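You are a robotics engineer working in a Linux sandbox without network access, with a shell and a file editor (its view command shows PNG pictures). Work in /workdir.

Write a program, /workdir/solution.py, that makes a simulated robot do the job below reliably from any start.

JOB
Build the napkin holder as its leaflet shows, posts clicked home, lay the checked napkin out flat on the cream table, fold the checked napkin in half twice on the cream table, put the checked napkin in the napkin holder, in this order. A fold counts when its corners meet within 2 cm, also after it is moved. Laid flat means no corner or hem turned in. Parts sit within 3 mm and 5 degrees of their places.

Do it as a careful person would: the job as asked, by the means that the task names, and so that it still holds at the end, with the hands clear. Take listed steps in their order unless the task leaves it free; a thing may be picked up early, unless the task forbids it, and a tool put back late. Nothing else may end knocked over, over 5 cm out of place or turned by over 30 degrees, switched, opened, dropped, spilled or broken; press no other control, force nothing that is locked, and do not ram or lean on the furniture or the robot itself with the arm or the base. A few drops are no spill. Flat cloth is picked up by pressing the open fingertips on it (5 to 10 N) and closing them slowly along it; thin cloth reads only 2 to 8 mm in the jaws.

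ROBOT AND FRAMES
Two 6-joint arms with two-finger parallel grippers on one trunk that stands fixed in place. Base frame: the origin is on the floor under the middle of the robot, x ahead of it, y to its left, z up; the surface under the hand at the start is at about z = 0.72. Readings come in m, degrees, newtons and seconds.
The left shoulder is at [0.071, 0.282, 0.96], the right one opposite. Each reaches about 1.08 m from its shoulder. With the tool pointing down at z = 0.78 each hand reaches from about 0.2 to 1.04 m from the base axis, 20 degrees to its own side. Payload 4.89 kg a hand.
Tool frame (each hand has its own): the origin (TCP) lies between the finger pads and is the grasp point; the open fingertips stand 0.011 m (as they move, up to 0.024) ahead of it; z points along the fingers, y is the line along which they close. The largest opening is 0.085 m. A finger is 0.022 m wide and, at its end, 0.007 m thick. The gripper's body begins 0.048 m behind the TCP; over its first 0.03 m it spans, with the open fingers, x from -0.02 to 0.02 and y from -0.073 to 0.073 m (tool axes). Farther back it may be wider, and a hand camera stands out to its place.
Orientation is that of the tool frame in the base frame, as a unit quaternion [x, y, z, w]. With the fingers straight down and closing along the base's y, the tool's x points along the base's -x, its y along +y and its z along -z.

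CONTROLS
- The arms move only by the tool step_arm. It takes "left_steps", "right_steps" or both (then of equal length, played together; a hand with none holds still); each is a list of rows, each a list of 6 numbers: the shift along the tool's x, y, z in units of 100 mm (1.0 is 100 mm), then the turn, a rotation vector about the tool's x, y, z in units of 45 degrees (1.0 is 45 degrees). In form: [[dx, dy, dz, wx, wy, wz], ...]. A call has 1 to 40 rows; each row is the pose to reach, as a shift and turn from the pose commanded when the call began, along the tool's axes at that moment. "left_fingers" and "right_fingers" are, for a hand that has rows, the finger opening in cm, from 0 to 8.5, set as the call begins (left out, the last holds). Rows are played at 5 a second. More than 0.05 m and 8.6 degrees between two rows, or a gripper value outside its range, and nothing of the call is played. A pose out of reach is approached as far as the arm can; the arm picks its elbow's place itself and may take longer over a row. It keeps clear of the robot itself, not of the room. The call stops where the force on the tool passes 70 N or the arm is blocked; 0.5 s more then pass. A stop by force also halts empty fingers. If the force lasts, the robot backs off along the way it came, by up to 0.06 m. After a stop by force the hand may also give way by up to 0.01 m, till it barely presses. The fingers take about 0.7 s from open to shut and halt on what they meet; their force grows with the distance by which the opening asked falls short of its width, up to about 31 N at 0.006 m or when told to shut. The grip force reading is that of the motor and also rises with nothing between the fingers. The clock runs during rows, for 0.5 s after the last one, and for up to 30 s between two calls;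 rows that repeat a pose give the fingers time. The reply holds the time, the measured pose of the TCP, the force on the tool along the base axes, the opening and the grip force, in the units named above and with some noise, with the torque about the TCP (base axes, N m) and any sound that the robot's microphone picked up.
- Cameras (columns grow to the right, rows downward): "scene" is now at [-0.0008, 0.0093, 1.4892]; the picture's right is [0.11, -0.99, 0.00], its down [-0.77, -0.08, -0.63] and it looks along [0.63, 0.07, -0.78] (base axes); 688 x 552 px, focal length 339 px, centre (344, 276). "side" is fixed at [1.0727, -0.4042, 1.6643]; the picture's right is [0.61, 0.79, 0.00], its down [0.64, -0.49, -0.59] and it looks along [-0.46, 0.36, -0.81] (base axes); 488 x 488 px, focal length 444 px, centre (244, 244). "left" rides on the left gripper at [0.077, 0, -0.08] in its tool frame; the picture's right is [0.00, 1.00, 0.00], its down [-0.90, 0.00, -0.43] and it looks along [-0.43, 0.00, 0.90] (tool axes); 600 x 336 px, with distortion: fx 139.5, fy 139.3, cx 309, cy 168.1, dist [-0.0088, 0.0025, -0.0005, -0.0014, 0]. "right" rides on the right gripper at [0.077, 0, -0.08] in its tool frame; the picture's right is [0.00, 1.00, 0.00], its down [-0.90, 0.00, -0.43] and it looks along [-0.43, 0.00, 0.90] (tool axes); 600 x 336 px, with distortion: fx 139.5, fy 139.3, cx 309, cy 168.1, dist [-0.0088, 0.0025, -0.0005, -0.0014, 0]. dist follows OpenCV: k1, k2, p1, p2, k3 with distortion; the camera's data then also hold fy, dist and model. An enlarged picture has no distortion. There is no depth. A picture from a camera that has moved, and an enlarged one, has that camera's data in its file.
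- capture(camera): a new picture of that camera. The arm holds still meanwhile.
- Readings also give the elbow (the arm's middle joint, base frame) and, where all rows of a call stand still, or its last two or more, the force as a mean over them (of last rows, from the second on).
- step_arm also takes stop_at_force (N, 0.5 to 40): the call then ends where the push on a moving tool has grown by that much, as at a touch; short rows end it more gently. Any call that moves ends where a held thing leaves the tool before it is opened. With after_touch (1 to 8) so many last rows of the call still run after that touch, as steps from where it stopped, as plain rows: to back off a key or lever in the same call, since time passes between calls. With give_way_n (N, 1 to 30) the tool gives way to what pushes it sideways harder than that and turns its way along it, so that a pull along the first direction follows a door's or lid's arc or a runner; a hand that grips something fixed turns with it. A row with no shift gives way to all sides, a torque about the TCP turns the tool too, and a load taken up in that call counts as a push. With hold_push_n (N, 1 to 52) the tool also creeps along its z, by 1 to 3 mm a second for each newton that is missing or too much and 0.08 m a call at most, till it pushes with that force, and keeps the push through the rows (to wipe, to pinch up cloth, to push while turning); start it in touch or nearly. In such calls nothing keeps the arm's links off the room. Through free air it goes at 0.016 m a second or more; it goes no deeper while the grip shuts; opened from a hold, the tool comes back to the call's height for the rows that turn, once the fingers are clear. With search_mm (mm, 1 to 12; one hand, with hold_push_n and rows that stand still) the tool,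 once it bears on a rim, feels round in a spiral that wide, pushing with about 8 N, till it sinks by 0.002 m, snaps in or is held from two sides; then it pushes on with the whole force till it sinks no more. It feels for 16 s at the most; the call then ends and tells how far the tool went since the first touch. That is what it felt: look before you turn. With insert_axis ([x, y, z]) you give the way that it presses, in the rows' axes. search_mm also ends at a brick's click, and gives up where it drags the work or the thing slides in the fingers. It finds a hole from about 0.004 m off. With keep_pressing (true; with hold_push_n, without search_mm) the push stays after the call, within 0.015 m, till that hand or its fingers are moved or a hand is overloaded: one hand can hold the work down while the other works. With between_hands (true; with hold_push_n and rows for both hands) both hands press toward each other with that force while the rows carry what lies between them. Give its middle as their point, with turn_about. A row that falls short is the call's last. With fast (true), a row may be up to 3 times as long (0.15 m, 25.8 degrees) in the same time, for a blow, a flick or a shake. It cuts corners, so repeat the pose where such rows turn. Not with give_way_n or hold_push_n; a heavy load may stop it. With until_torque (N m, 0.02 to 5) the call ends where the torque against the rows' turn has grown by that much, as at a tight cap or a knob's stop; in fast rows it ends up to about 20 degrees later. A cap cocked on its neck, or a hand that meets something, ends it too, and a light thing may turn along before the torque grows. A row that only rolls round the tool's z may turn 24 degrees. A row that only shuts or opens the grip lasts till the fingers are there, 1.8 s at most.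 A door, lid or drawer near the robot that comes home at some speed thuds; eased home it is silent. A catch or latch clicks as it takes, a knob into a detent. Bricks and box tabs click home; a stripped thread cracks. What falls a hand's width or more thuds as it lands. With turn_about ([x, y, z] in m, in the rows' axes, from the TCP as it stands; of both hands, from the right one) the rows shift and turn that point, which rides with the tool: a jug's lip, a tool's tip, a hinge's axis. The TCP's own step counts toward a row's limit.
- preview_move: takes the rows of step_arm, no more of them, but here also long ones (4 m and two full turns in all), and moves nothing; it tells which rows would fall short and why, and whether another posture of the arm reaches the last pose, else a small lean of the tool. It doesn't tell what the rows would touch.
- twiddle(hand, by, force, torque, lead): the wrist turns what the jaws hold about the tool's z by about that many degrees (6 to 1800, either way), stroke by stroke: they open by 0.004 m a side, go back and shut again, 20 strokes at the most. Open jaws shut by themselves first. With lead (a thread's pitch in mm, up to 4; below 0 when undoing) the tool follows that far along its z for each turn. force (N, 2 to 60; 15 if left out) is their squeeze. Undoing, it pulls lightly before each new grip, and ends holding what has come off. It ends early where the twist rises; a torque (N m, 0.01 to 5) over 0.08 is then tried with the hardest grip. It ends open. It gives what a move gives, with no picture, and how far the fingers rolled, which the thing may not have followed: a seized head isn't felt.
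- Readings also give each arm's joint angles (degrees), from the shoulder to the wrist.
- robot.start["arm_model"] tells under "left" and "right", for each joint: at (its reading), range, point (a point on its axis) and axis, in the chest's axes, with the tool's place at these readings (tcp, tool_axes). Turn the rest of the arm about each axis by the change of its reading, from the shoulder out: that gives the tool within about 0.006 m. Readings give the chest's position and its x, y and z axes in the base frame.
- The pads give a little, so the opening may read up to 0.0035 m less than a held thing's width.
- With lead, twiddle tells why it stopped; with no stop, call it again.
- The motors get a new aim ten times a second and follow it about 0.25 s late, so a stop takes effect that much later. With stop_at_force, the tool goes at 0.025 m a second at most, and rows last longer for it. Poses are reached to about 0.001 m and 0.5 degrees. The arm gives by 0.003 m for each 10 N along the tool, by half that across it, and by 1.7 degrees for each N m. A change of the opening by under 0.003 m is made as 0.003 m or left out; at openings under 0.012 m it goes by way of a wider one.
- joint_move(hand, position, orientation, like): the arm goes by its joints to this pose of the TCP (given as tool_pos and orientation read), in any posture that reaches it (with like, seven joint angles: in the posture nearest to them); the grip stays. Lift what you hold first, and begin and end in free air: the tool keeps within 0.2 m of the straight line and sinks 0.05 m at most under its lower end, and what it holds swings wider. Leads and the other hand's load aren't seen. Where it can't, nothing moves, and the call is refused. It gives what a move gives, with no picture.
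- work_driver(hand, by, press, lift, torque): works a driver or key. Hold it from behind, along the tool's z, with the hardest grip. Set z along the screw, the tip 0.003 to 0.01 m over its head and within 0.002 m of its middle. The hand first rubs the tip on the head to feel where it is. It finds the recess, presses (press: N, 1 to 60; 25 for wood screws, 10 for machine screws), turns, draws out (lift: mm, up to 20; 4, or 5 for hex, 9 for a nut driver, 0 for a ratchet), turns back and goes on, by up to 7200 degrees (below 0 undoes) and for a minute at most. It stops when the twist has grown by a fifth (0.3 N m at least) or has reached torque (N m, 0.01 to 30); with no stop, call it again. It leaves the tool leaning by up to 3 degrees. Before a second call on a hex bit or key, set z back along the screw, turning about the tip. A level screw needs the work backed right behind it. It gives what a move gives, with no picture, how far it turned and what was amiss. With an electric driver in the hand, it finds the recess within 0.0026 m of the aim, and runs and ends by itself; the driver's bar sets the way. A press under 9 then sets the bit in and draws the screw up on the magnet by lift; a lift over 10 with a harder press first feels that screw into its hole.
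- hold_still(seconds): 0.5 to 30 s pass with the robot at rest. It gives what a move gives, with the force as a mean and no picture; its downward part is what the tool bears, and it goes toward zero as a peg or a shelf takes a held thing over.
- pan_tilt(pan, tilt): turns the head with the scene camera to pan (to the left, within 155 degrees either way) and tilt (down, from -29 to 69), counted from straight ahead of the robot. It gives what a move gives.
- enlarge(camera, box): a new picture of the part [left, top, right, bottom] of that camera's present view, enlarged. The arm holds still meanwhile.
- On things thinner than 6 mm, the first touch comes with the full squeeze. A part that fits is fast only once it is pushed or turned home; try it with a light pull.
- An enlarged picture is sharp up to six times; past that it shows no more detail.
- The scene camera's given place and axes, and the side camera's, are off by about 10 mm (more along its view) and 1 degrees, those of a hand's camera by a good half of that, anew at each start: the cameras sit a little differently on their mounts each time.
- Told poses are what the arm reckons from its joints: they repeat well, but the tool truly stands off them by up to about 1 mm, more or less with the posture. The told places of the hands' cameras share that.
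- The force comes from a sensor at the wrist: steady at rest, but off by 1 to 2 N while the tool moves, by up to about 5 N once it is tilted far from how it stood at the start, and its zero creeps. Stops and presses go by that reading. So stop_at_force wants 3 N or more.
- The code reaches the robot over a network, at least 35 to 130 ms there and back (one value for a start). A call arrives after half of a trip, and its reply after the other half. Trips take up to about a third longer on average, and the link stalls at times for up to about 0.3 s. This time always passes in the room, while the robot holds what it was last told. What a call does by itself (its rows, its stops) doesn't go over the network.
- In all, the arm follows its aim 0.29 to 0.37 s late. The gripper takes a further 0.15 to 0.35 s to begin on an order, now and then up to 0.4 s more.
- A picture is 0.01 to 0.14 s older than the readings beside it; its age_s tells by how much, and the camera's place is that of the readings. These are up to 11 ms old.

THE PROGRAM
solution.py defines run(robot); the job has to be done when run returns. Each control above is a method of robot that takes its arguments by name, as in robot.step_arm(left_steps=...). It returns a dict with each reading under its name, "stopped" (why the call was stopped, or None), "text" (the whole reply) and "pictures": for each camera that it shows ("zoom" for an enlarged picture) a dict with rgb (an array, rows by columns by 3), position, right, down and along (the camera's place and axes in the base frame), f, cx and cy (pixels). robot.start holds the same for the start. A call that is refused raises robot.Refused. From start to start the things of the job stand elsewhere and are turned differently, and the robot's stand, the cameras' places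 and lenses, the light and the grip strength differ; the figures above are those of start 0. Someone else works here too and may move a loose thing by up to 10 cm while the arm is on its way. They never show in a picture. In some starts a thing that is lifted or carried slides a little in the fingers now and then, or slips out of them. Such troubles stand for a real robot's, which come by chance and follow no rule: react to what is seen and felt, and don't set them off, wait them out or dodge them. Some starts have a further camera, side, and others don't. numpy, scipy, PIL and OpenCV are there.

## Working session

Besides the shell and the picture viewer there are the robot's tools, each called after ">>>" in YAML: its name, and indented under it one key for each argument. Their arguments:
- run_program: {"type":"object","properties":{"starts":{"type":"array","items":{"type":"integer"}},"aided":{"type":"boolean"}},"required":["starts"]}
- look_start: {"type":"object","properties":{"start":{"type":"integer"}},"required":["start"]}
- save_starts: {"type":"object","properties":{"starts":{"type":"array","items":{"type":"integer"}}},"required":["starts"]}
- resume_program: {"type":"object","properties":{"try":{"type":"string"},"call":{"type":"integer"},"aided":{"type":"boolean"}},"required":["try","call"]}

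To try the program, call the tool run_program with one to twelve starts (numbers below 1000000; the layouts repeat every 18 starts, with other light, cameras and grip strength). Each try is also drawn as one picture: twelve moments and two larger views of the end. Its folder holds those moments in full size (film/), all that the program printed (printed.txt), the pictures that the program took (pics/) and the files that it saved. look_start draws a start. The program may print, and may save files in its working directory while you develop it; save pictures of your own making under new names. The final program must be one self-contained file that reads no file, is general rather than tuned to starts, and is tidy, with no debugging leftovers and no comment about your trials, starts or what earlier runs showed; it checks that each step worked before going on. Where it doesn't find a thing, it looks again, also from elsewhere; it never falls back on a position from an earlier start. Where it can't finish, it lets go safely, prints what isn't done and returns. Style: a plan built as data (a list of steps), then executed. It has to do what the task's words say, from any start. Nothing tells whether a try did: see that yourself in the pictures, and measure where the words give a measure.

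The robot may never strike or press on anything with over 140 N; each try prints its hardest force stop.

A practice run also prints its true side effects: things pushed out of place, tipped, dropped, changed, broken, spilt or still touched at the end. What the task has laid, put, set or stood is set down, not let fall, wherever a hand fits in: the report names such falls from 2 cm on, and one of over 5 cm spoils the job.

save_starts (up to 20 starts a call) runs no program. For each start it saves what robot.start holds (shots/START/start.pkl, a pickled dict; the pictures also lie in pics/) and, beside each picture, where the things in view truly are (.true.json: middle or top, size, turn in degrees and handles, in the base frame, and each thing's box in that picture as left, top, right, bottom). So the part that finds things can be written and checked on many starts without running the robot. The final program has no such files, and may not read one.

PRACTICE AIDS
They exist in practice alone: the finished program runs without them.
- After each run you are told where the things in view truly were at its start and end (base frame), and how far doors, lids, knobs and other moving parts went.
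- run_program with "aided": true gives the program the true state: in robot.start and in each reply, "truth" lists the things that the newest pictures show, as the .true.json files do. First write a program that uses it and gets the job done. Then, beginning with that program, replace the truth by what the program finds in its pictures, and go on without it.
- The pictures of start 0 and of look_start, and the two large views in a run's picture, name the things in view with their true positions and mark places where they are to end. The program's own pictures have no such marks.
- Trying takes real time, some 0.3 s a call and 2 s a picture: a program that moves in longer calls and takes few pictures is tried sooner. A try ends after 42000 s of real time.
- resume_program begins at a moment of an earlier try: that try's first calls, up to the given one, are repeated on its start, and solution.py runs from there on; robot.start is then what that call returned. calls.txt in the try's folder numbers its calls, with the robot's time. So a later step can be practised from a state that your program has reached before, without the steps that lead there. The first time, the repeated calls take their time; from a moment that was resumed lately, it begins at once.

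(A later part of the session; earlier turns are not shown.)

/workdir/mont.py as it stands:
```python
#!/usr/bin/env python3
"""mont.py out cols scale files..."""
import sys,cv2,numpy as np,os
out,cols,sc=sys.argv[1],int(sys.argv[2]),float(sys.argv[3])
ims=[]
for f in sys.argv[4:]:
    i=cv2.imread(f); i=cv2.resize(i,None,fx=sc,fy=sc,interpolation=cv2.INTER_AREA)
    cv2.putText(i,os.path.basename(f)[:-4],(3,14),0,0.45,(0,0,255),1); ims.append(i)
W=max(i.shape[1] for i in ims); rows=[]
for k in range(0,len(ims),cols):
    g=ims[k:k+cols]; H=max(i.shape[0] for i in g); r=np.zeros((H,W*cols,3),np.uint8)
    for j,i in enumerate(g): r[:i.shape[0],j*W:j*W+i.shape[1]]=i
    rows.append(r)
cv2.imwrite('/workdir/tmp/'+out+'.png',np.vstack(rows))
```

>>> resume_program:
  try: "065_start124"
  call: 568
  aided: true

```text
start 124: the program ran to its end; ended at 1201 s after 51 calls; force stops 0; side effects: none; picture: runs/074_start124/film.png
truly, at the start (base frame, m): oak slat middle [0.374, 0.002, 0.736], turned -88.0 degrees; oak slat middle [0.326, -0.004, 0.736], turned -81.0 degrees; oak slat middle [0.554, -0.183, 0.736], turned 1.0 degrees; oak slat middle [0.588, -0.219, 0.736], turned -2.0 degrees; grooved post middle [0.526, -0.322, 0.735], turned 172.0 degrees; grooved post middle [0.519, -0.401, 0.735], turned -72.0 degrees; grooved post middle [0.34, -0.163, 0.735], turned -143.0 degrees; grooved post middle [0.412, -0.275, 0.735], turned -113.0 degrees; checked napkin middle [0.569, 0.338, 0.741], its own corners [[0.517, 0.345, 0.734], [0.577, 0.25, 0.722], [0.649, 0.351, 0.721], [0.518, 0.461, 0.721]], 20% lying open; cream table top [0.635, -0.32, 0.72], turned -90.0 degrees; napkin holder top [0.54, -0.005, 0.732], turned -90.0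 degrees; napkin holder leaflet middle [0.821, -0.305, 0.853], turned -93.0 degrees; napkin holder middle [0.54, -0.005, 0.73], turned -90.0 degrees
truly, at the end (base frame, m): oak slat middle [0.513, -0.14, 0.76], turned 179.0 degrees; oak slat middle [0.511, -0.361, 0.76], turned 0.0 degrees; oak slat middle [0.403, -0.249, 0.76], turned -90.0 degrees; oak slat middle [0.622, -0.25, 0.76], turned 90.0 degrees; grooved post middle [0.623, -0.141, 0.756], turned 179.0 degrees; grooved post middle [0.622, -0.361, 0.756], turned 90.0 degrees; grooved post middle [0.402, -0.359, 0.756], turned -1.0 degrees; grooved post middle [0.403, -0.139, 0.756], turned -92.0 degrees; checked napkin middle [0.511, -0.26, 0.736], its own corners [[0.435, -0.348, 0.733], [0.436, -0.338, 0.736], [0.44, -0.345, 0.734], [0.453, -0.35, 0.733]], 24% lying open; cream table top [0.635, -0.32, 0.72], turned -90.0 degrees; napkin holder top [0.513, -0.25, 0.732], turned -90.0 degrees; napkin holder middle [0.513, -0.25, 0.73], turned -90.0 degrees; napkin holder leaflet middle [0.821, -0.305, 0.853], turned -93.0 degrees; shutter rail middle [0.575, 0.81, 0.816], turned -90.0 degrees; fittings block middle [0.45, 0.85, 0.74], turned -90.0 degrees; rail block middle [0.575, 0.85, 0.733], turned -90.0 degrees
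truly, parts that move: left front window handle turns from 0 (shut) to 90 (open) degrees: 0 at the start, 0 to 0 on the way, 0 at the end
STANDING = STANDING._replace(leans=(-15,))
pinch [(0.0032, 30.3), (0.0023, 23.3)]
shut o 0.0032 [[799, 86, 1], [494, 91, 1], [497, 90, 1], [792, 87, 3]] d [305, 3, 295, 7, 302, 298]
shut o 0.0023 [[799, 86, 1], [494, 91, 1], [497, 90, 1], [792, 87, 3]] d [305, 3, 295, 7, 302, 298]
hang o 0.0032 [[647, 84, 31], [640, 89, 34], [635, 83, 39], [660, 82, 45]] d [9, 9, 26, 19, 14, 24]
hang o 0.0023 [[649, 84, 31], [642, 89, 34], [636, 83, 39], [667, 82, 46]] d [9, 10, 32, 24, 15, 29]
down o 0.0032 [[558, 90, 1], [553, 99, 1], [555, 94, 1], [578, 84, 1]] d [10, 5, 25, 21, 5, 29]
cloth 1 #27 a=0.244 box=0.172x0.164 open=0.24 top=0.758  d=[10, 6, 25, 21, 4, 29] z=[1, 1, 1, 1]
pleat [[4.0, -4.0], [6.0, -16.0]]
at o 0.026 [[558, 90, 1], [553, 99, 1], [555, 93, 1], [578, 84, 1]] d [10, 6, 25, 21, 4, 29]
at o 0.0265 [[558, 90, 1], [553, 99, 1], [555, 93, 1], [578, 84, 1]] d [10, 6, 25, 21, 4, 29]
pinch [(0.0023, 31.0), (0.0023, 30.9)]
shut o 0.0023 [[558, 90, 1], [553, 98, 3], [559, 90, 2], [578, 84, 1]] d [10, 10, 20, 21, 1, 29]
shut o 0.0023 [[558, 90, 1], [553, 98, 3], [559, 90, 2], [578, 84, 1]] d [10, 10, 20, 21, 1, 29]
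hang o 0.0023 [[383, -341, 9], [376, -331, 17], [380, -341, 22], [389, -344, 24]] d [15, 12, 10, 16, 13, 20]
hang o 0.0023 [[381, -341, 10], [375, -331, 17], [379, -341, 22], [389, -344, 24]] d [14, 12, 11, 16, 12, 20]
in o 0.0023 [[435, -348, 13], [436, -338, 16], [441, -345, 15], [453, -350, 13]] d [10, 9, 13, 18, 7, 21]
in o 0.0023 [[435, -348, 13], [436, -338, 16], [441, -345, 15], [453, -350, 13]] d [10, 9, 13, 18, 7, 21]
cloth 2 #51 a=0.246 box=0.170x0.165 open=0.24 top=0.76  d=[10, 8, 14, 18, 6, 21] z=[13, 16, 14, 13]
```

```bash
cd /workdir && ls runs/07[34]_start124/s*.jpg | tr '\n' ' '; grep -n "centred\|weak\|span" runs/07[34]_start124/log.txt | cut -c1-150;  ./mont.py out 4 0.75 runs/073_start124/s01*r_shut.jpg runs/073_start124/s01*r_hang.jpg runs/073_start124/s*r_at.jpg runs/073_start124/s03*r_shut.jpg runs/074_start124/s01*r_shut.jpg runs/074_start124/s01*r_hang.jpg runs/074_start124/s*r_at.jpg runs/074_start124/s*l_at.jpg runs/073_start124/c001.jpg runs/074_start124/c001.jpg runs/074_start124/c002.jpg
```

```text
runs/073_start124/s011l_shut.jpg runs/073_start124/s012r_shut.jpg runs/073_start124/s015l_hang.jpg runs/073_start124/s016r_hang.jpg runs/073_start124/s018l_down.jpg runs/073_start124/s031l_at.jpg runs/073_start124/s032r_at.jpg runs/073_start124/s034l_shut.jpg runs/073_start124/s035r_shut.jpg runs/074_start124/s014l_shut.jpg runs/074_start124/s015r_shut.jpg runs/074_start124/s018l_hang.jpg runs/074_start124/s019r_hang.jpg runs/074_start124/s021l_down.jpg runs/074_start124/s034l_at.jpg runs/074_start124/s035r_at.jpg runs/074_start124/s037l_shut.jpg runs/074_start124/s038r_shut.jpg runs/074_start124/s041l_hang.jpg runs/074_start124/s042r_hang.jpg runs/074_start124/s044l_in.jpg runs/074_start124/s045r_in.jpg runs/073_start124/log.txt:7:   >> centred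 left -0.0015243430268338588 0.43
runs/073_start124/log.txt:9:   >> centred right -0.0040143434525452045 0.43
runs/073_start124/log.txt:23:   >> span 0.114 0.119
runs/074_start124/log.txt:7:   >> centred left -0.0015249086258510359 0.43
runs/074_start124/log.txt:9:   >> centred right -0.004000539960781528 0.43
runs/074_start124/log.txt:16:   >> weak [(0.0048, 4.3)]
runs/074_start124/log.txt:18:   >> weak [(0.0048, 4.1)]
runs/074_start124/log.txt:28:   >> span 0.115 0.121
```

View /workdir/tmp/out.png

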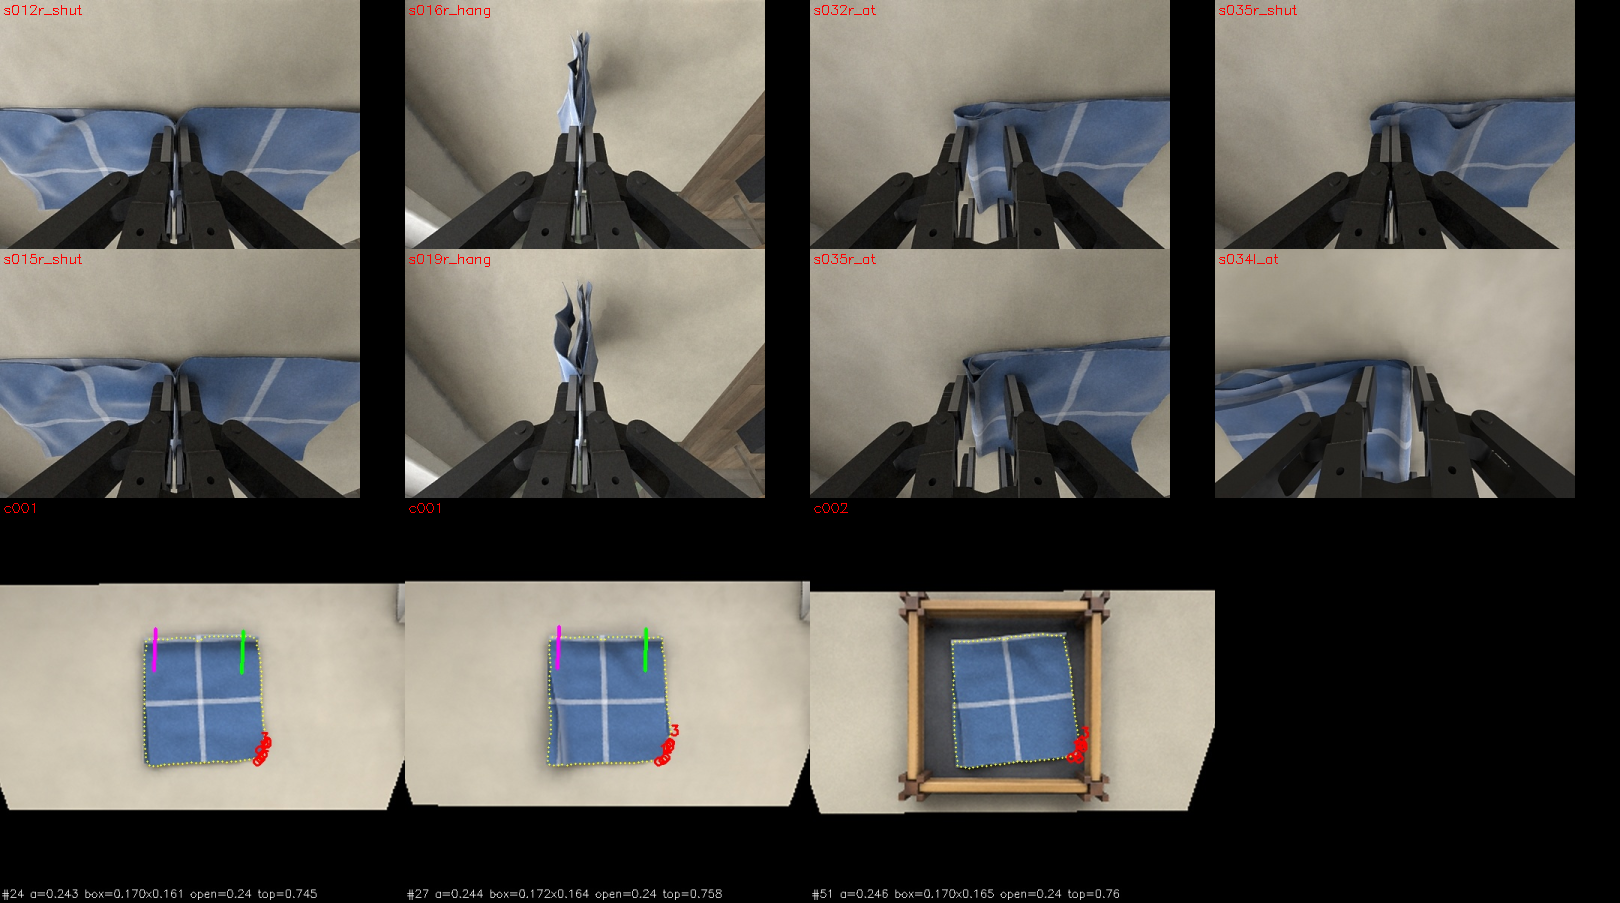

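```bash
cd /workdir; mkdir -p tmp/v074 && cp src/{core,eye,fit,find,outline,bench,build,hands,room,flat,fold,dev,main}.py tmp/v074/; sed -n 1,75p src/build.py; grep -n "def pull_holder" -A32 src/build.py; sed -n 1,72p src/eye.py
```

```text
# ---------------------------------------------------------------- looking the work over

def locate_plate(bench):
    """Search the table for the plate from high above."""
    bench.take_over("right")
    for y, tilt in ((-0.2, 10), (-0.35, 25), (0.0, 25), (-0.3, -10), (-0.6, 10), (0.1, 0)):
        bench.travel("right", pose(vec(0.5, y, 1.2), facing(0, tilt)), fingers=0.085)
        view = bench.eyes["right"].look()
        view.white = table_white(view)
        holder = find_plate(view)
        if holder is not None:
            known = np.eye(4) if bench.holder is None else bench.holder
            bench.holder = nearest_alike(holder, known, SYMMETRIES[POST])
            return
    raise Trouble("the base does not show")


def nearest_alike(frame, model, symmetries):
    return max((frame @ symmetry for symmetry in symmetries), key=lambda alike: np.sum(alike[:3, :3] * model[:3, :3]))


def calibrate(bench, hand):
    """Work out how the hand's camera really sits, from several views of the plate."""
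    eye, views, middle = bench.eyes[hand], [], bench.holder[:3, 3]
    out, eye.white = heading(middle - bench.rig.arms[hand].root), None
    for yaw, distance in ((80, 0.36), (0, 0.42), (-80, 0.36), (0, 0.27)):
        if bench.viewpoint(hand, middle, distance, out + yaw) is not None:
            views.append(bench.view(hand, area(middle, 0.17, 0.02), distance, out + yaw))
    if len(views) < 3:
        raise Trouble(f"the {hand} camera can't get near the base")

    def fit(guess):
        values, share = fit_edges(views, PLATE, lambda v: (slid(guess, v[6:]), jolted(np.eye(4), v)),
                                  [0.005] * 3 + [0.7] * 3 + [0.01, 0.01, 2],
                                  (0.02, 0.016, 0.012, 0.008, 0.005, 0.003, 0.002, 0.001, 0.001))
        note('calib', hand, len(views), values * 1000, share)
        return jolted(np.eye(4), values), slid(guess, values[6:]), share

    trim, holder, share = best_around(fit, bench.holder, 0.018)
    if share < 0.65:
        raise Trouble(f"the {hand} camera's views of the base disagree")
    eye.trim, bench.holder = trim, holder


def get_bearings(bench):
    rig = bench.rig
    rig.follow({hand: [shifted(rig.tool(hand), UP * max(0, 1.1 - rig.place(hand)[2]))] for hand in HANDS})
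    locate_plate(bench)
    bench.back = bench.holder[0, 3] + SLAB.half[0] + 0.02
    for hand in HANDS:
        calibrate(bench, hand)
    bench.view("right", area(bench.holder[:3, 3] + vec(-0.08, 0.05, 0), 0.01), 0.55)
    view = bench.eyes["right"].look()
    bench.table = find_table(view, bench.holder)
    plan = Plan(bench.holder[:3, 3], 0.7, 0.005, TABLE + 0.02)
    heap = plan.places(np.argwhere(ndimage.binary_opening(plan.draw(view, colour_maps(view)["napkin"]) > 0.5)))
    heap = heap[inside(bench.table, heap) > 0]
    if len(heap):
        bench.napkin = at_height((heap.min(0) + heap.max(0)) / 2, TABLE)
        bench.heap = block(bench.napkin, np.ptp(heap, axis=0) / 2 + (0, 0, 0.07))
    note('table', bench.table, 'heap', bench.heap and (bench.heap[0][:3, 3], bench.heap[1]))
    take_stock(bench)


def track_holder(bench, views, span=0.006, held=()):
    """Fit the holder anew in views that show enough of it; tells whether it is about where it was thought to be."""
    whole, others = holder_shape(frozenset(bench.fitted)), [(part.shape, part.frame) for part in bench.loose] + list(held)

    def fit(guess):
        values, share = fit_edges(views, whole, lambda v: (shifted(slid(guess, v), UP * v[3]), None),
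                                  (0.005, 0.005, 1.5, 0.0005), np.geomspace(span, 0.001, 5), others)
        return slid(guess, values), share

347:def pull_holder(bench, seat, shift):
348-    """Slide the holder by the middle of one of its slats."""
349-    check_holder(bench)
350-    frame = bench.holder @ SEATS[seat]
351-    blocks = bench.fixtures()
352-    cost, hand, grip, tool, _ = best_leg(*[{key: hold for key, hold in holds(bench, SLAT, place, blocks).items() if key[1].centred}
353-                                           for place in (frame, shifted(frame, shift))])
354-    if cost == np.inf:
355-        raise Trouble("no hand reaches the holder's side")
356-    bench.take_over(hand)
357-    bench.travel(hand, shifted(tool, UP * 0.06), fingers=grip.width + PLAY)
358-    close_on(bench, hand, grip, tool)
359-    start = bench.rig.place(hand)
360-    bench.rig.nudge(hand, shift, speed=0.06)
361-    bench.holder = shifted(bench.holder, at_height(bench.rig.place(hand) - start, 0))
362-    let_go(bench, hand, grip)
363-    check_holder(bench)
364-    press_home(bench, seat)
365-
366-
367-def free_space(bench, shape, frame, blocks):
368-    """How far a part in that frame stays from the blocks and from the table's edge."""
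369-    points = apply(frame, shape.hull)
370-    return room_around(np.insert(points, 3, 0, axis=1), blocks[1:]), inside(bench.table, points).min()
371-
372-
373-def shoves(bench, part):
374-    """The pushes, shortest first, that leave the part where a hand can take it, as (hand, tool pose, shift)."""
375-    shape, blocks = part.shape, bench.blocks(skip=part)
376-    room, edge = free_space(bench, shape, part.frame, blocks)
377-    for distance, angle in itertools.product((0.03, 0.06, 0.09, 0.12, 0.15), (0, 180, 8, -8, 172, -172) if shape is SLAT else range(0, 360, 20)):
378-        way = direction(heading(part.frame[:3, 0]) + angle)
379-        track = np.array([free_space(bench, shape, shifted(part.frame, way * s), blocks) for s in np.arange(0.015, distance + 0.01, 0.015)])


# ---------------------------------------------------------------- pictures

class View:
    """An undistorted picture; `frame` holds the camera's place and its right, down and along axes."""

    def __init__(self, picture, trim=np.eye(4), white=None):
        self.rgb, self.white = picture["rgb"], white
        self.told = camera_frame(picture)
        self.frame = self.told @ trim
        self.f, self.centre = picture["f"], vec(picture["cx"], picture["cy"]) - 0.5
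        self.logs = np.log(cv2.GaussianBlur(self.rgb.astype(np.float32), (0, 0), 0.7) + 12)
        self.fingers = []

    @property
    def place(self):
        return self.frame[:3, 3]

    def project(self, points):
        local = (np.asarray(points) - self.place) @ self.frame[:3, :3]
        return self.centre + self.f * local[..., :2] / np.maximum(local[..., 2:], 1e-4)

    def scale(self, points):
        """Pixels to the metre at these points."""
        return self.f / np.maximum((points - self.place) @ self.frame[:3, 2], 0.02)

    def sample(self, pixels, image=None):
        """Colours at the pixels; NaN outside the picture."""
        image = self.rgb.astype(np.float32) if image is None else image
        grid = pixels.astype(np.float32).reshape(len(pixels), -1, 2)
        colours = cv2.remap(image, grid, None, cv2.INTER_LINEAR, borderValue=(np.nan,) * 3)
        return colours.reshape(pixels.shape[:-1] + image.shape[2:])


def camera_frame(picture):
    axes = np.column_stack([picture["right"], picture["down"], picture["along"]])
    return pose(picture["position"], Rotation.from_matrix(axes).as_matrix())


class Eye:
    """The camera on one hand; `trim` corrects its told place and `white` is the table's tint in it."""

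    def __init__(self, rig, hand):
        self.rig, self.hand = rig, hand
        self.lens = View(rig.robot.start["pictures"][hand])
        self.mount = np.linalg.inv(rig.tool(hand)) @ self.lens.told
        self.trim, self.white = np.eye(4), None

    def look(self, points=None):
        """An enlarged picture that takes in the points as far as it can, or else the whole view."""
        tool, size = self.rig.tool(self.hand), vec(*self.lens.rgb.shape[1::-1])
        low, high = vec(0, 0), size
        if points is not None:
            self.lens.frame = tool @ self.mount @ self.trim
            pixels = self.lens.project(points).clip(0, size)
            low, high = pixels.min(0), pixels.max(0)
        half = np.maximum((high - low) / 2, 24)
        middle = ((low + high) / 2).clip(half, size - half)
        box = np.r_[np.floor(middle - half), np.ceil(middle + half)].astype(int).tolist()
        picture = self.rig.call("enlarge", camera=self.hand, box=box)["pictures"]["zoom"]
        # The camera's place is reckoned from the tool's reading, so that the two can't disagree.
        place = self.rig.place(self.hand) + camera_frame(picture)[:3, :3] @ self.mount[:3, :3].T @ self.mount[:3, 3]
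        view = View({**picture, "position": place}, self.trim, self.white)
        view.fingers = [(fingers_shape(round(self.rig.opening(self.hand), 3)), tool)]
        if self.white is None:
            view.white = self.white = table_white(view)
        return view

    def aim(self, target, distance, axes, slope=0.2):
        """The tool pose with these axes whose camera sees the target, at that slope towards the fingers."""
        return pose(target - axes @ (unit((-slope, 0, 1)) * distance + self.mount[:3, 3]), axes)
```

```bash
cd /workdir && cat mock.py; sed -n '/^def refine/,/^def tip_reach/p' src/fit.py | head -70; grep -n "^def \|^class " src/fit.py src/find.py
```

```text
"""offline kinematic mock of the cloth stage, for all layouts"""
import sys,os,pickle,time,traceback
sys.path.insert(0,'/workdir'); import lib
os.chdir('/workdir/tmp/mock')
g=lib.load('core','eye','fit','find','outline','bench','build','hands','room','flat','fold','dev','main'); globals().update(g); g['DETAIL']=g['AGAIN']=False
BASES={0:(.67,.046),1:(.79,.045),2:(.84,.045),3:(.69,.045),4:(.59,-.355),5:(.74,-.005),6:(.64,-.105),7:(.44,-.105),8:(.69,-.055),9:(.49,.145),10:(.84,-.305),11:(.84,-.205),13:(.89,.045),14:(.59,-.455),15:(.84,-.055),16:(.54,-.005)}
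class Robot:
    class Refused(Exception): pass
    def __init__(s,n):
        s.start=pickle.load(open(f'/workdir/shots/{n}/start.pkl','rb')); s.base=vec(*BASES[n],TABLE); s.holder=s.base.copy()
        s.T={h:pose(s.start[h+'_tool_pos'],Rotation.from_quat(s.start[h+'_orientation']).as_matrix()) for h in HANDS}; s.o={h:.085 for h in HANDS}; s.t=0
        s.mount={h:np.linalg.inv(s.T[h])@camera_frame(s.start['pictures'][h]) for h in HANDS}
        s.cloth=(s.base+(0,.4,0),20,.17,.13,0); s.bad=[]; s.minapart=1
    def reply(s,**k):
        r=dict(t=s.t,text='',stopped=None,**k)
        for h in HANDS: r.update({h+'_tool_pos':s.T[h][:3,3].copy(),h+'_orientation':Rotation.from_matrix(s.T[h][:3,:3]).as_quat(),h+'_opening':s.o[h],h+'_ft_force':[0,0,0],h+'_gripper_force':0})
        return r
    def step_arm(s,**k):
        T0={h:s.T[h].copy() for h in HANDS}; n=max(len(k.get(h+'_steps',[])) for h in HANDS)
        for i in range(n):
            for h in HANDS:
                if h+'_steps' not in k: continue
                r=np.array(k[h+'_steps'][i]); T=T0[h]@pose(r[:3]/10,rotation(r[3:]*np.pi/4)); d,a=gap_between(s.T[h],T)
                if d>.05 or a>8.6: s.bad.append(('row',h,round(d,3),round(a,1)))
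                s.T[h]=T; m=s.bench.rig.arms[h].margin(T)
                if m<2: s.bad.append((s.stage,h,T[:3,3].round(2).tolist(),round(m)))
                else:
                    b=hand_balls(round(s.o[h],3)).copy(); b[:,:3]=apply(T,b[:,:3]); rr=room_around(b,s.bench.blocks()[1:])
                    if rr<0.001: s.bad.append((s.stage,h,'room',T[:3,3].round(2).tolist(),round(rr,3)))
            if all(s.bench.rig.arms[h].solve(s.T[h]) is not None for h in HANDS):
                a=apart(s.bench,s.T)
                if a<0.0: s.bad.append((s.stage,'apart',round(a,3)))
            if k.get('stop_at_force')==3 and 'left_steps' in k and norm((s.T['left']-s.T['right'])[:3,3])>(.39 if s.cloth[3]<.1 else .26): break
        for h in HANDS:
            if h+'_fingers' in k: s.o[h]=max(k[h+'_fingers']/100,.003 if s.stage in('fold','put_away') else .002)
        s.t+=n/5+.6
        return s.reply()
    def enlarge(s,camera,box):
        C=s.T[camera]@s.mount[camera]; l,t,r,b=box; z=min(600/(r-l),332/(b-t)); f=139.5*z; cx=300-((l+r)/2-309)*z; cy=166-((t+b)/2-168)*z
        u,v=np.meshgrid(np.arange(600)+.5,np.arange(332)+.5); d=np.dstack([(u-cx)/f,(v-cy)/f,np.ones_like(u)])@C[:3,:3].T
        P=C[:3,3]+d*((TABLE-C[2,3])/np.minimum(d[...,2],-1e-3))[...,None]; Q=P-s.base
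        im=np.zeros((332,600,3))+(90,60,30); im[(Q[...,0]>-.245)&(Q[...,0]<.435)&(Q[...,1]<.66)]=(220,200,170)
        im[(Q[...,0]>.15)&(Q[...,1]<.05)&(Q[...,1]>-.4)]=(200,200,205); im[(abs(Q[...,1]+.77)<.13)&(abs(Q[...,0])<.1)]=(200,60,50)
        im[np.abs(P-s.bench.holder[:3,3])[...,:2].max(-1)<.127]=(80,75,72)
        c,yaw,a,b,cut=s.cloth; L=(P-c)@turn(UP,yaw); L[...,0]+=L[...,1]*.07*('K' in os.environ and a>.3 and b>.3); m=(abs(L[...,0])<a/2+.003)&(abs(L[...,1])<b/2+.003)&(L[...,0]+L[...,1]<(a+b)/2+.01-cut)
        im[m]=(70,110,170); im[m&((abs(wrap(L[...,0],.083))<.003)|(abs(wrap(L[...,1],.083))<.003))&(np.abs(L[...,:2]).max(-1)<.162)&(np.abs(L[...,:2]).min(-1)<.12)]=(205,200,215)
        return s.reply(pictures={'zoom':dict(rgb=im.astype(np.uint8),position=C[:3,3],right=C[:3,0],down=C[:3,1],along=C[:3,2],f=f,cx=cx,cy=cy)})
def test(n):
    r=Robot(n); b=r.bench=Bench(r); B=r.base; open('log.txt','w'); said=[]
    g['note']=lambda *a: said.append(' '.join(map(str,a))) if a[0] in('blunt','plan fetch','plan','plan turn','turn','TROUBLE','sweep','crease','DEBUGFAIL') else None
    if 'D' not in os.environ: g['dbg']=g['dbg_cloth']=lambda *a:None
    b.holder=pose(B+UP*.012-AHEAD*(.09 if B[0]>.78 else 0)); b.fitted={s:(POST if s[0]=='post' else SLAT) for s in SEATS}; b.back=B[0]+.147
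    b.table=np.array([B+vec(x,y,0) for x,y in((-.245,-1.2),(.32,-1.2),(.32,.66),(-.245,.66))]); b.napkin=r.cloth[0]
    for e in b.eyes.values(): e.white=np.log(vec(232,212,182))-np.log(vec(232,212,182)).mean()
    g['check_holder']=lambda *a:None
    def pull(bench,seat,shift):
        bench.holder=shifted(bench.holder,shift)
        if r.next: st()
    g['pull_holder']=pull
    def wrapf(name,before,after):
        o=ORIG.setdefault(name,g[name])
        def w(*a):
            r.stage=name; before(*a); x=o(*a); after(*a); r.stage='after '+name; return x
        g[name]=w
    nop=lambda *a:None; r.k=0; r.next=None
    def sp(bench,nap,plan):
        sh=plan.grasp.shape; plan=plan.landing; w=heading(plan.way); r.k+=sh is SQUARE
        r.cloth=(plan.centre,w,.42,.07,0) if sh is CONE else (plan.centre+plan.way*.1,w-45,.328,.328,.33) if sh is TRIANGLE else (plan.centre,w+2,.328,.328,.1*(r.k==1) if 'F' not in os.environ else .05*(r.k<=3))
    def fo(bench,nap,plan,*a): r.next=plan and (plan.centre,heading(plan.way),.156,.331 if not bench.hems else .156,0)
    def st(*a): r.next=(at_height(b.holder[:3,3],TABLE),0,.16,.16,0)
    def rel(*a):
        if r.next: r.cloth,r.next=r.next,None
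    def tn(bench,nap,place,angle):
        c,yaw,*rest=r.cloth; r.cloth=(place+turn(UP,angle)@at_height(c-nap.middle,0),yaw+angle,*rest)
    wrapf('turn_napkin',nop,tn); wrapf('spread_out',nop,sp); wrapf('fold',fo,nop); wrapf('put_away',st,nop); wrapf('release',nop,rel)
    r.stage='start'; t=time.time()
    try:
        for h in HANDS: b.park(h)
        for step in PLAN[9:]: g[step.action.__name__](b,*step.arguments)
        if 'U' in os.environ: r.k=0; r.next=1; g['clear_spot'](b); r.cloth,r.next=r.next,None; g['lay_flat'](b); g['fold_once'](b); r.k=0; g['lay_flat'](b)
        res='ok'
    except Trouble as e: res=f'{step.name}: {e}'
    seen={}
    for x in r.bad: seen.setdefault(x[:3] if x[2]=='room' else x[:2],x)
    print(n,BASES[n],res,'spot',None if b.spot is None else b.spot[:2].round(2),'holder',b.holder[:2,3].round(2),'t',round(r.t),'cpu',round(time.time()-t),len(r.bad),list(seen.values())[:5],''.join('\n      '+x for x in said[-int(os.environ.get('N',6)):]),flush=True)
ORIG={}
for n in map(int,sys.argv[1:]) if sys.argv[1:] else BASES: test(n)
src/fit.py:8:def blocked(points, eye, boxes):
src/fit.py:16:class Shape:
src/fit.py:42:def edge_offsets(view, pixels, normals, span):
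src/fit.py:58:def visible_edges(view, shape, frame, others):
src/fit.py:71:def fit_edges(views, shape, arrange, leeway, spans, others=()):
src/fit.py:110:def slid(frame, values):
src/fit.py:115:def jolted(frame, values):
src/fit.py:119:def fit_flat(views, shape, frame, spans=(0.005, 0.003, 0.002, 0.001), others=()):
src/fit.py:124:def best_around(fit, frame, step):
src/fit.py:144:def tip_reach(opening):
src/fit.py:150:def fingers_shape(opening):
src/find.py:5:def ramp(values, zero, one):
src/find.py:9:def tint_kept(logs):
src/find.py:14:def table_white(view):
src/find.py:21:def untinted(view):
src/find.py:26:def colour_maps(view):
src/find.py:38:class Plan:
src/find.py:58:def lookup(view, mask, points, unseen):
src/find.py:64:def resting(shape, axes, place):
src/find.py:69:def match_outline(view, mask, shape, axes, places, yaws, backdrop=None):
src/find.py:90:def find_plate(view):
src/find.py:106:def find_table(view, holder):
src/find.py:120:def inside(outline, points):
src/find.py:133:def find_parts(view, shape, places, count, others=()):
```

```bash
cd /workdir && sed -n 75,112p src/build.py; sed -n 1,160p src/fit.py | sed -n '8,141p'
```

```text
    holder, share = best_around(fit, bench.holder, span)
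    note('holder', (holder - bench.holder)[:2, 3] * 1000, round(heading(holder[:3, 0]), 1), round(share, 2))
    dbg(views[-1], 'holder', (whole, holder), *held)
    if share > 0.5:
        bench.holder = holder
    return share > 0.5


def holder_box(bench):
    return apply(bench.holder, SLAB.corners + SIGNS * (0.02, 0.02, 0.025) + UP * 0.025)


def check_holder(bench, hand=None):
    """Look at the holder from above, and search for it if it has been moved."""
    for _ in range(2):
        view = bench.view(hand or bench.nearer_hand(bench.holder[:3, 3]), holder_box(bench), 0.36)
        if track_holder(bench, [view], 0.02):
            return view
        locate_plate(bench)
    raise Trouble("the holder does not show clearly")


@functools.cache
def holder_shape(seats):
    boxes = list(PLATE.boxes)
    for seat in seats:
        frame, shape = SEATS[seat], POST if seat[0] == "post" else SLAT
        boxes += list(np.c_[apply(frame, shape.boxes[:, :3]), shape.boxes[:, 3:] @ np.abs(frame[:3, :3]).T])
    return Shape(boxes)


def take_stock(bench):
    """Find the holder and all loose parts anew, from as many places as it takes."""
    bench.loose = []
    check_holder(bench, "right")
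    missing = {shape: 4 - list(bench.fitted.values()).count(shape) for shape in (POST, SLAT)}
    looks = [((-0.04, -0.11), 0.5), ((-0.04, -0.3), 0.36), ((-0.1, 0.1), 0.36), ((-0.14, -0.15), 0.3), ((0, 0), 0.3),
def blocked(points, eye, boxes):
    """Which points have one of the boxes, rows of (middle, half size), between them and the eye?"""
    ray = (eye - points)[:, None] + 1e-12
    near = (boxes[:, :3] - points[:, None]) / ray
    reach = (boxes[:, 3:] - 2e-4) / np.abs(ray)
    return (np.maximum((near - reach).max(2), 0) < np.minimum((near + reach).min(2), 1)).any(1)


class Shape:
    """A rigid thing made of boxes, with points along its creases."""

    def __init__(self, boxes):
        self.boxes = np.array(boxes, float)
        corners = (self.boxes[:, None, :3] + self.boxes[:, None, 3:] * SIGNS).reshape(-1, 3)
        self.middle, self.half = (corners.max(0) + corners.min(0)) / 2, np.ptp(corners, axis=0) / 2
        self.corners = self.middle + self.half * SIGNS
        self.hull = np.linspace(self.corners[:4], self.corners[4:], 2 + int(self.half[0] / 0.01)).reshape(-1, 3)
        points, runs = [], []
        for box, axis in itertools.product(self.boxes, range(3)):
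            run, u, v = np.roll(np.eye(3), -axis, 0)
            length = 2 * box[3 + axis] - 0.003
            steps = np.linspace(-length / 2, length / 2, int(np.clip(length / 0.003, 3, 60)))
            for a, b in itertools.product((-1, 1), repeat=2):
                line = box[:3] + (a * u + b * v) * box[3:] + steps[:, None] * run
                filled = sum(self.holds(line + (c * u + d * v) * 1e-4).astype(int)
                             for c, d in itertools.product((-1, 1), repeat=2))
                points += list(line[filled % 2 == 1])
                runs += [run] * int((filled % 2).sum())
        self.points, self.runs = np.array(points), np.array(runs)

    def holds(self, points):
        return (np.abs(points[:, None] - self.boxes[:, :3]) < self.boxes[:, 3:]).all(2).any(1)


def edge_offsets(view, pixels, normals, span):
    """How far along its normal each pixel lies from the best edge within `span`, and that edge's strength."""
    steps = np.arange(-span - 2, span + 2.1, 0.5)
    runs = normals[:, ::-1] * (1, -1)
    profile = sum(view.sample(pixels[:, None] + steps[:, None] * normals[:, None] + k * runs[:, None], view.logs)
                  for k in (-1.5, 0, 1.5)) / 3
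    slope = np.nan_to_num(np.linalg.norm(profile[:, 4:] - profile[:, :-4], axis=2))
    steps = steps[2:-2]
    peak = (slope[:, 1:-1] >= slope[:, :-2]) & (slope[:, 1:-1] > slope[:, 2:])
    merit = np.minimum(slope[:, 1:-1], 0.6) * peak * np.exp(-(steps[1:-1] / span) ** 2)
    best, rows = merit.argmax(1) + 1, np.arange(len(pixels))
    before, at, after = (slope[rows, best + k] for k in (-1, 0, 1))
    fine = (before - after) / np.minimum(2 * (before - 2 * at + after), -1e-6)
    return steps[best] + 0.5 * fine.clip(-1, 1), np.where(merit.max(1) > 0, at, 0)


def visible_edges(view, shape, frame, others):
    """The shape's edge points that the view shows, with their pixels and normals."""
    points = apply(frame, shape.points)
    pixels = view.project(points)
    runs = view.project(points + shape.runs @ frame[:3, :3].T * 1e-3) - pixels
    length = np.linalg.norm(runs, axis=1)
    shown = ((pixels > 3) & (pixels < vec(*view.rgb.shape[1::-1]) - 4)).all(1) & (length > 3e-4 * view.scale(points))
    for thing, place in [(shape, frame), *others, *view.fingers]:
        back = np.linalg.inv(place)
        shown[shown] = ~blocked(apply(back, points[shown]), apply(back, view.place), thing.boxes)
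    return shape.points[shown], pixels[shown], runs[shown, ::-1] * (1, -1) / length[shown, None]


def fit_edges(views, shape, arrange, leeway, spans, others=()):
    """Find the values for which `arrange` (values -> the shape's frame, the cameras' trim) lays the shape's edges
    on those in the views. `leeway` is the expected size of each value and `spans` the search widths in m.
    Returns the values and the share of the edges that match."""
    def arranged(values):
        frame, trim = arrange(values)
        for view in views:
            view.frame = view.frame if trim is None else view.told @ trim
        return frame

    def misses(values):
        frame = arranged(values)
        return np.concatenate([((view.project(apply(frame, points)) - goals) * normals).sum(1)
                               for view, (points, goals, normals) in zip(views, matches)])

    leeway, values = np.array(leeway, float), np.zeros(len(leeway))
    for span in spans:
        frame, matches, strengths, widths = arranged(values), [], [], []
        for view in views:
            points, pixels, normals = visible_edges(view, shape, frame, others)
            if len(points) < 12:
                return values, 0.0
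            width = max(2.0, np.ceil(span * np.median(view.scale(apply(frame, points)))))
            offsets, strength = edge_offsets(view, pixels, normals, width)
            matches.append((points, pixels + offsets[:, None] * normals, normals))
            strengths.append(strength)
            widths.append(np.full(len(points), max(0.7, width / 4)))
        trust, widths = np.clip((np.concatenate(strengths) - 0.04) / 0.12, 0, 1), np.concatenate(widths)
        miss = misses(values)
        slopes = np.column_stack([(misses(values + step) - miss) * 100 for step in np.diag(leeway) / 100])
        change = np.zeros(len(values))
        for spread in (3, 1.5, 1, 1):
            weights = trust / (1 + ((miss + slopes @ change) / (spread * widths)) ** 2) ** 2 / widths ** 2 / 8
            change = -np.linalg.solve(slopes.T * weights @ slopes + np.eye(len(values)),
                                      slopes.T * weights @ miss + values / leeway)
        values = values + change * leeway
    return values, float(np.mean(trust * (np.abs(misses(values)) < 1.8 * widths)))


def slid(frame, values):
    """The frame, shifted on the table and turned about its own upright."""
    return pose(frame[:3, 3] + vec(values[0], values[1], 0), turn(UP, values[2]) @ frame[:3, :3])


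def jolted(frame, values):
    return frame @ pose(values[:3], rotation(np.radians(values[3:6])))


def fit_flat(views, shape, frame, spans=(0.005, 0.003, 0.002, 0.001), others=()):
    values, share = fit_edges(views, shape, lambda v: (slid(frame, v), None), (0.01, 0.01, 10), spans, others)
    return slid(frame, values), share


def best_around(fit, frame, step):
    """The best result of `fit`, which ends with a frame and a share; starts around the frame are tried till one
    matches well."""
    results = []
    for x, y in sorted(itertools.product((0, 1, -1), repeat=2), key=norm):
        results.append(fit(shifted(frame, vec(x, y, 0) * step)))
        if results[-1][-1] > 0.8:
            break
    return max(results, key=lambda result: result[-1] - 0.05 * norm((result[-2] - frame)[:2, 3]) / step)


PITCH, PLATE_TOP = 0.11, TABLE + 0.012
PEGS = [vec(a, b, 0) * PITCH for a, b in ((1, 1), (-1, 1), (-1, -1), (1, -1))]
SLAB = Shape([(0, 0, -0.006, 0.127, 0.127, 0.006)])
PLATE = Shape([*SLAB.boxes] + [(x, y, 0.004, 0.004, 0.004, 0.004) for x, y, _ in PEGS])
POST = Shape([(0, 0, -0.018, 0.015, 0.015, 0.006), (0, 0, 0.006, 0.008, 0.008, 0.018)]
             + [(a * 0.01075, b * 0.01075, 0.006, 0.00425, 0.00425, 0.018) for a in (-1, 1) for b in (-1, 1)])
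SLAT = Shape([(0, 0, 0, 0.1015, 0.006, 0.016)])
```

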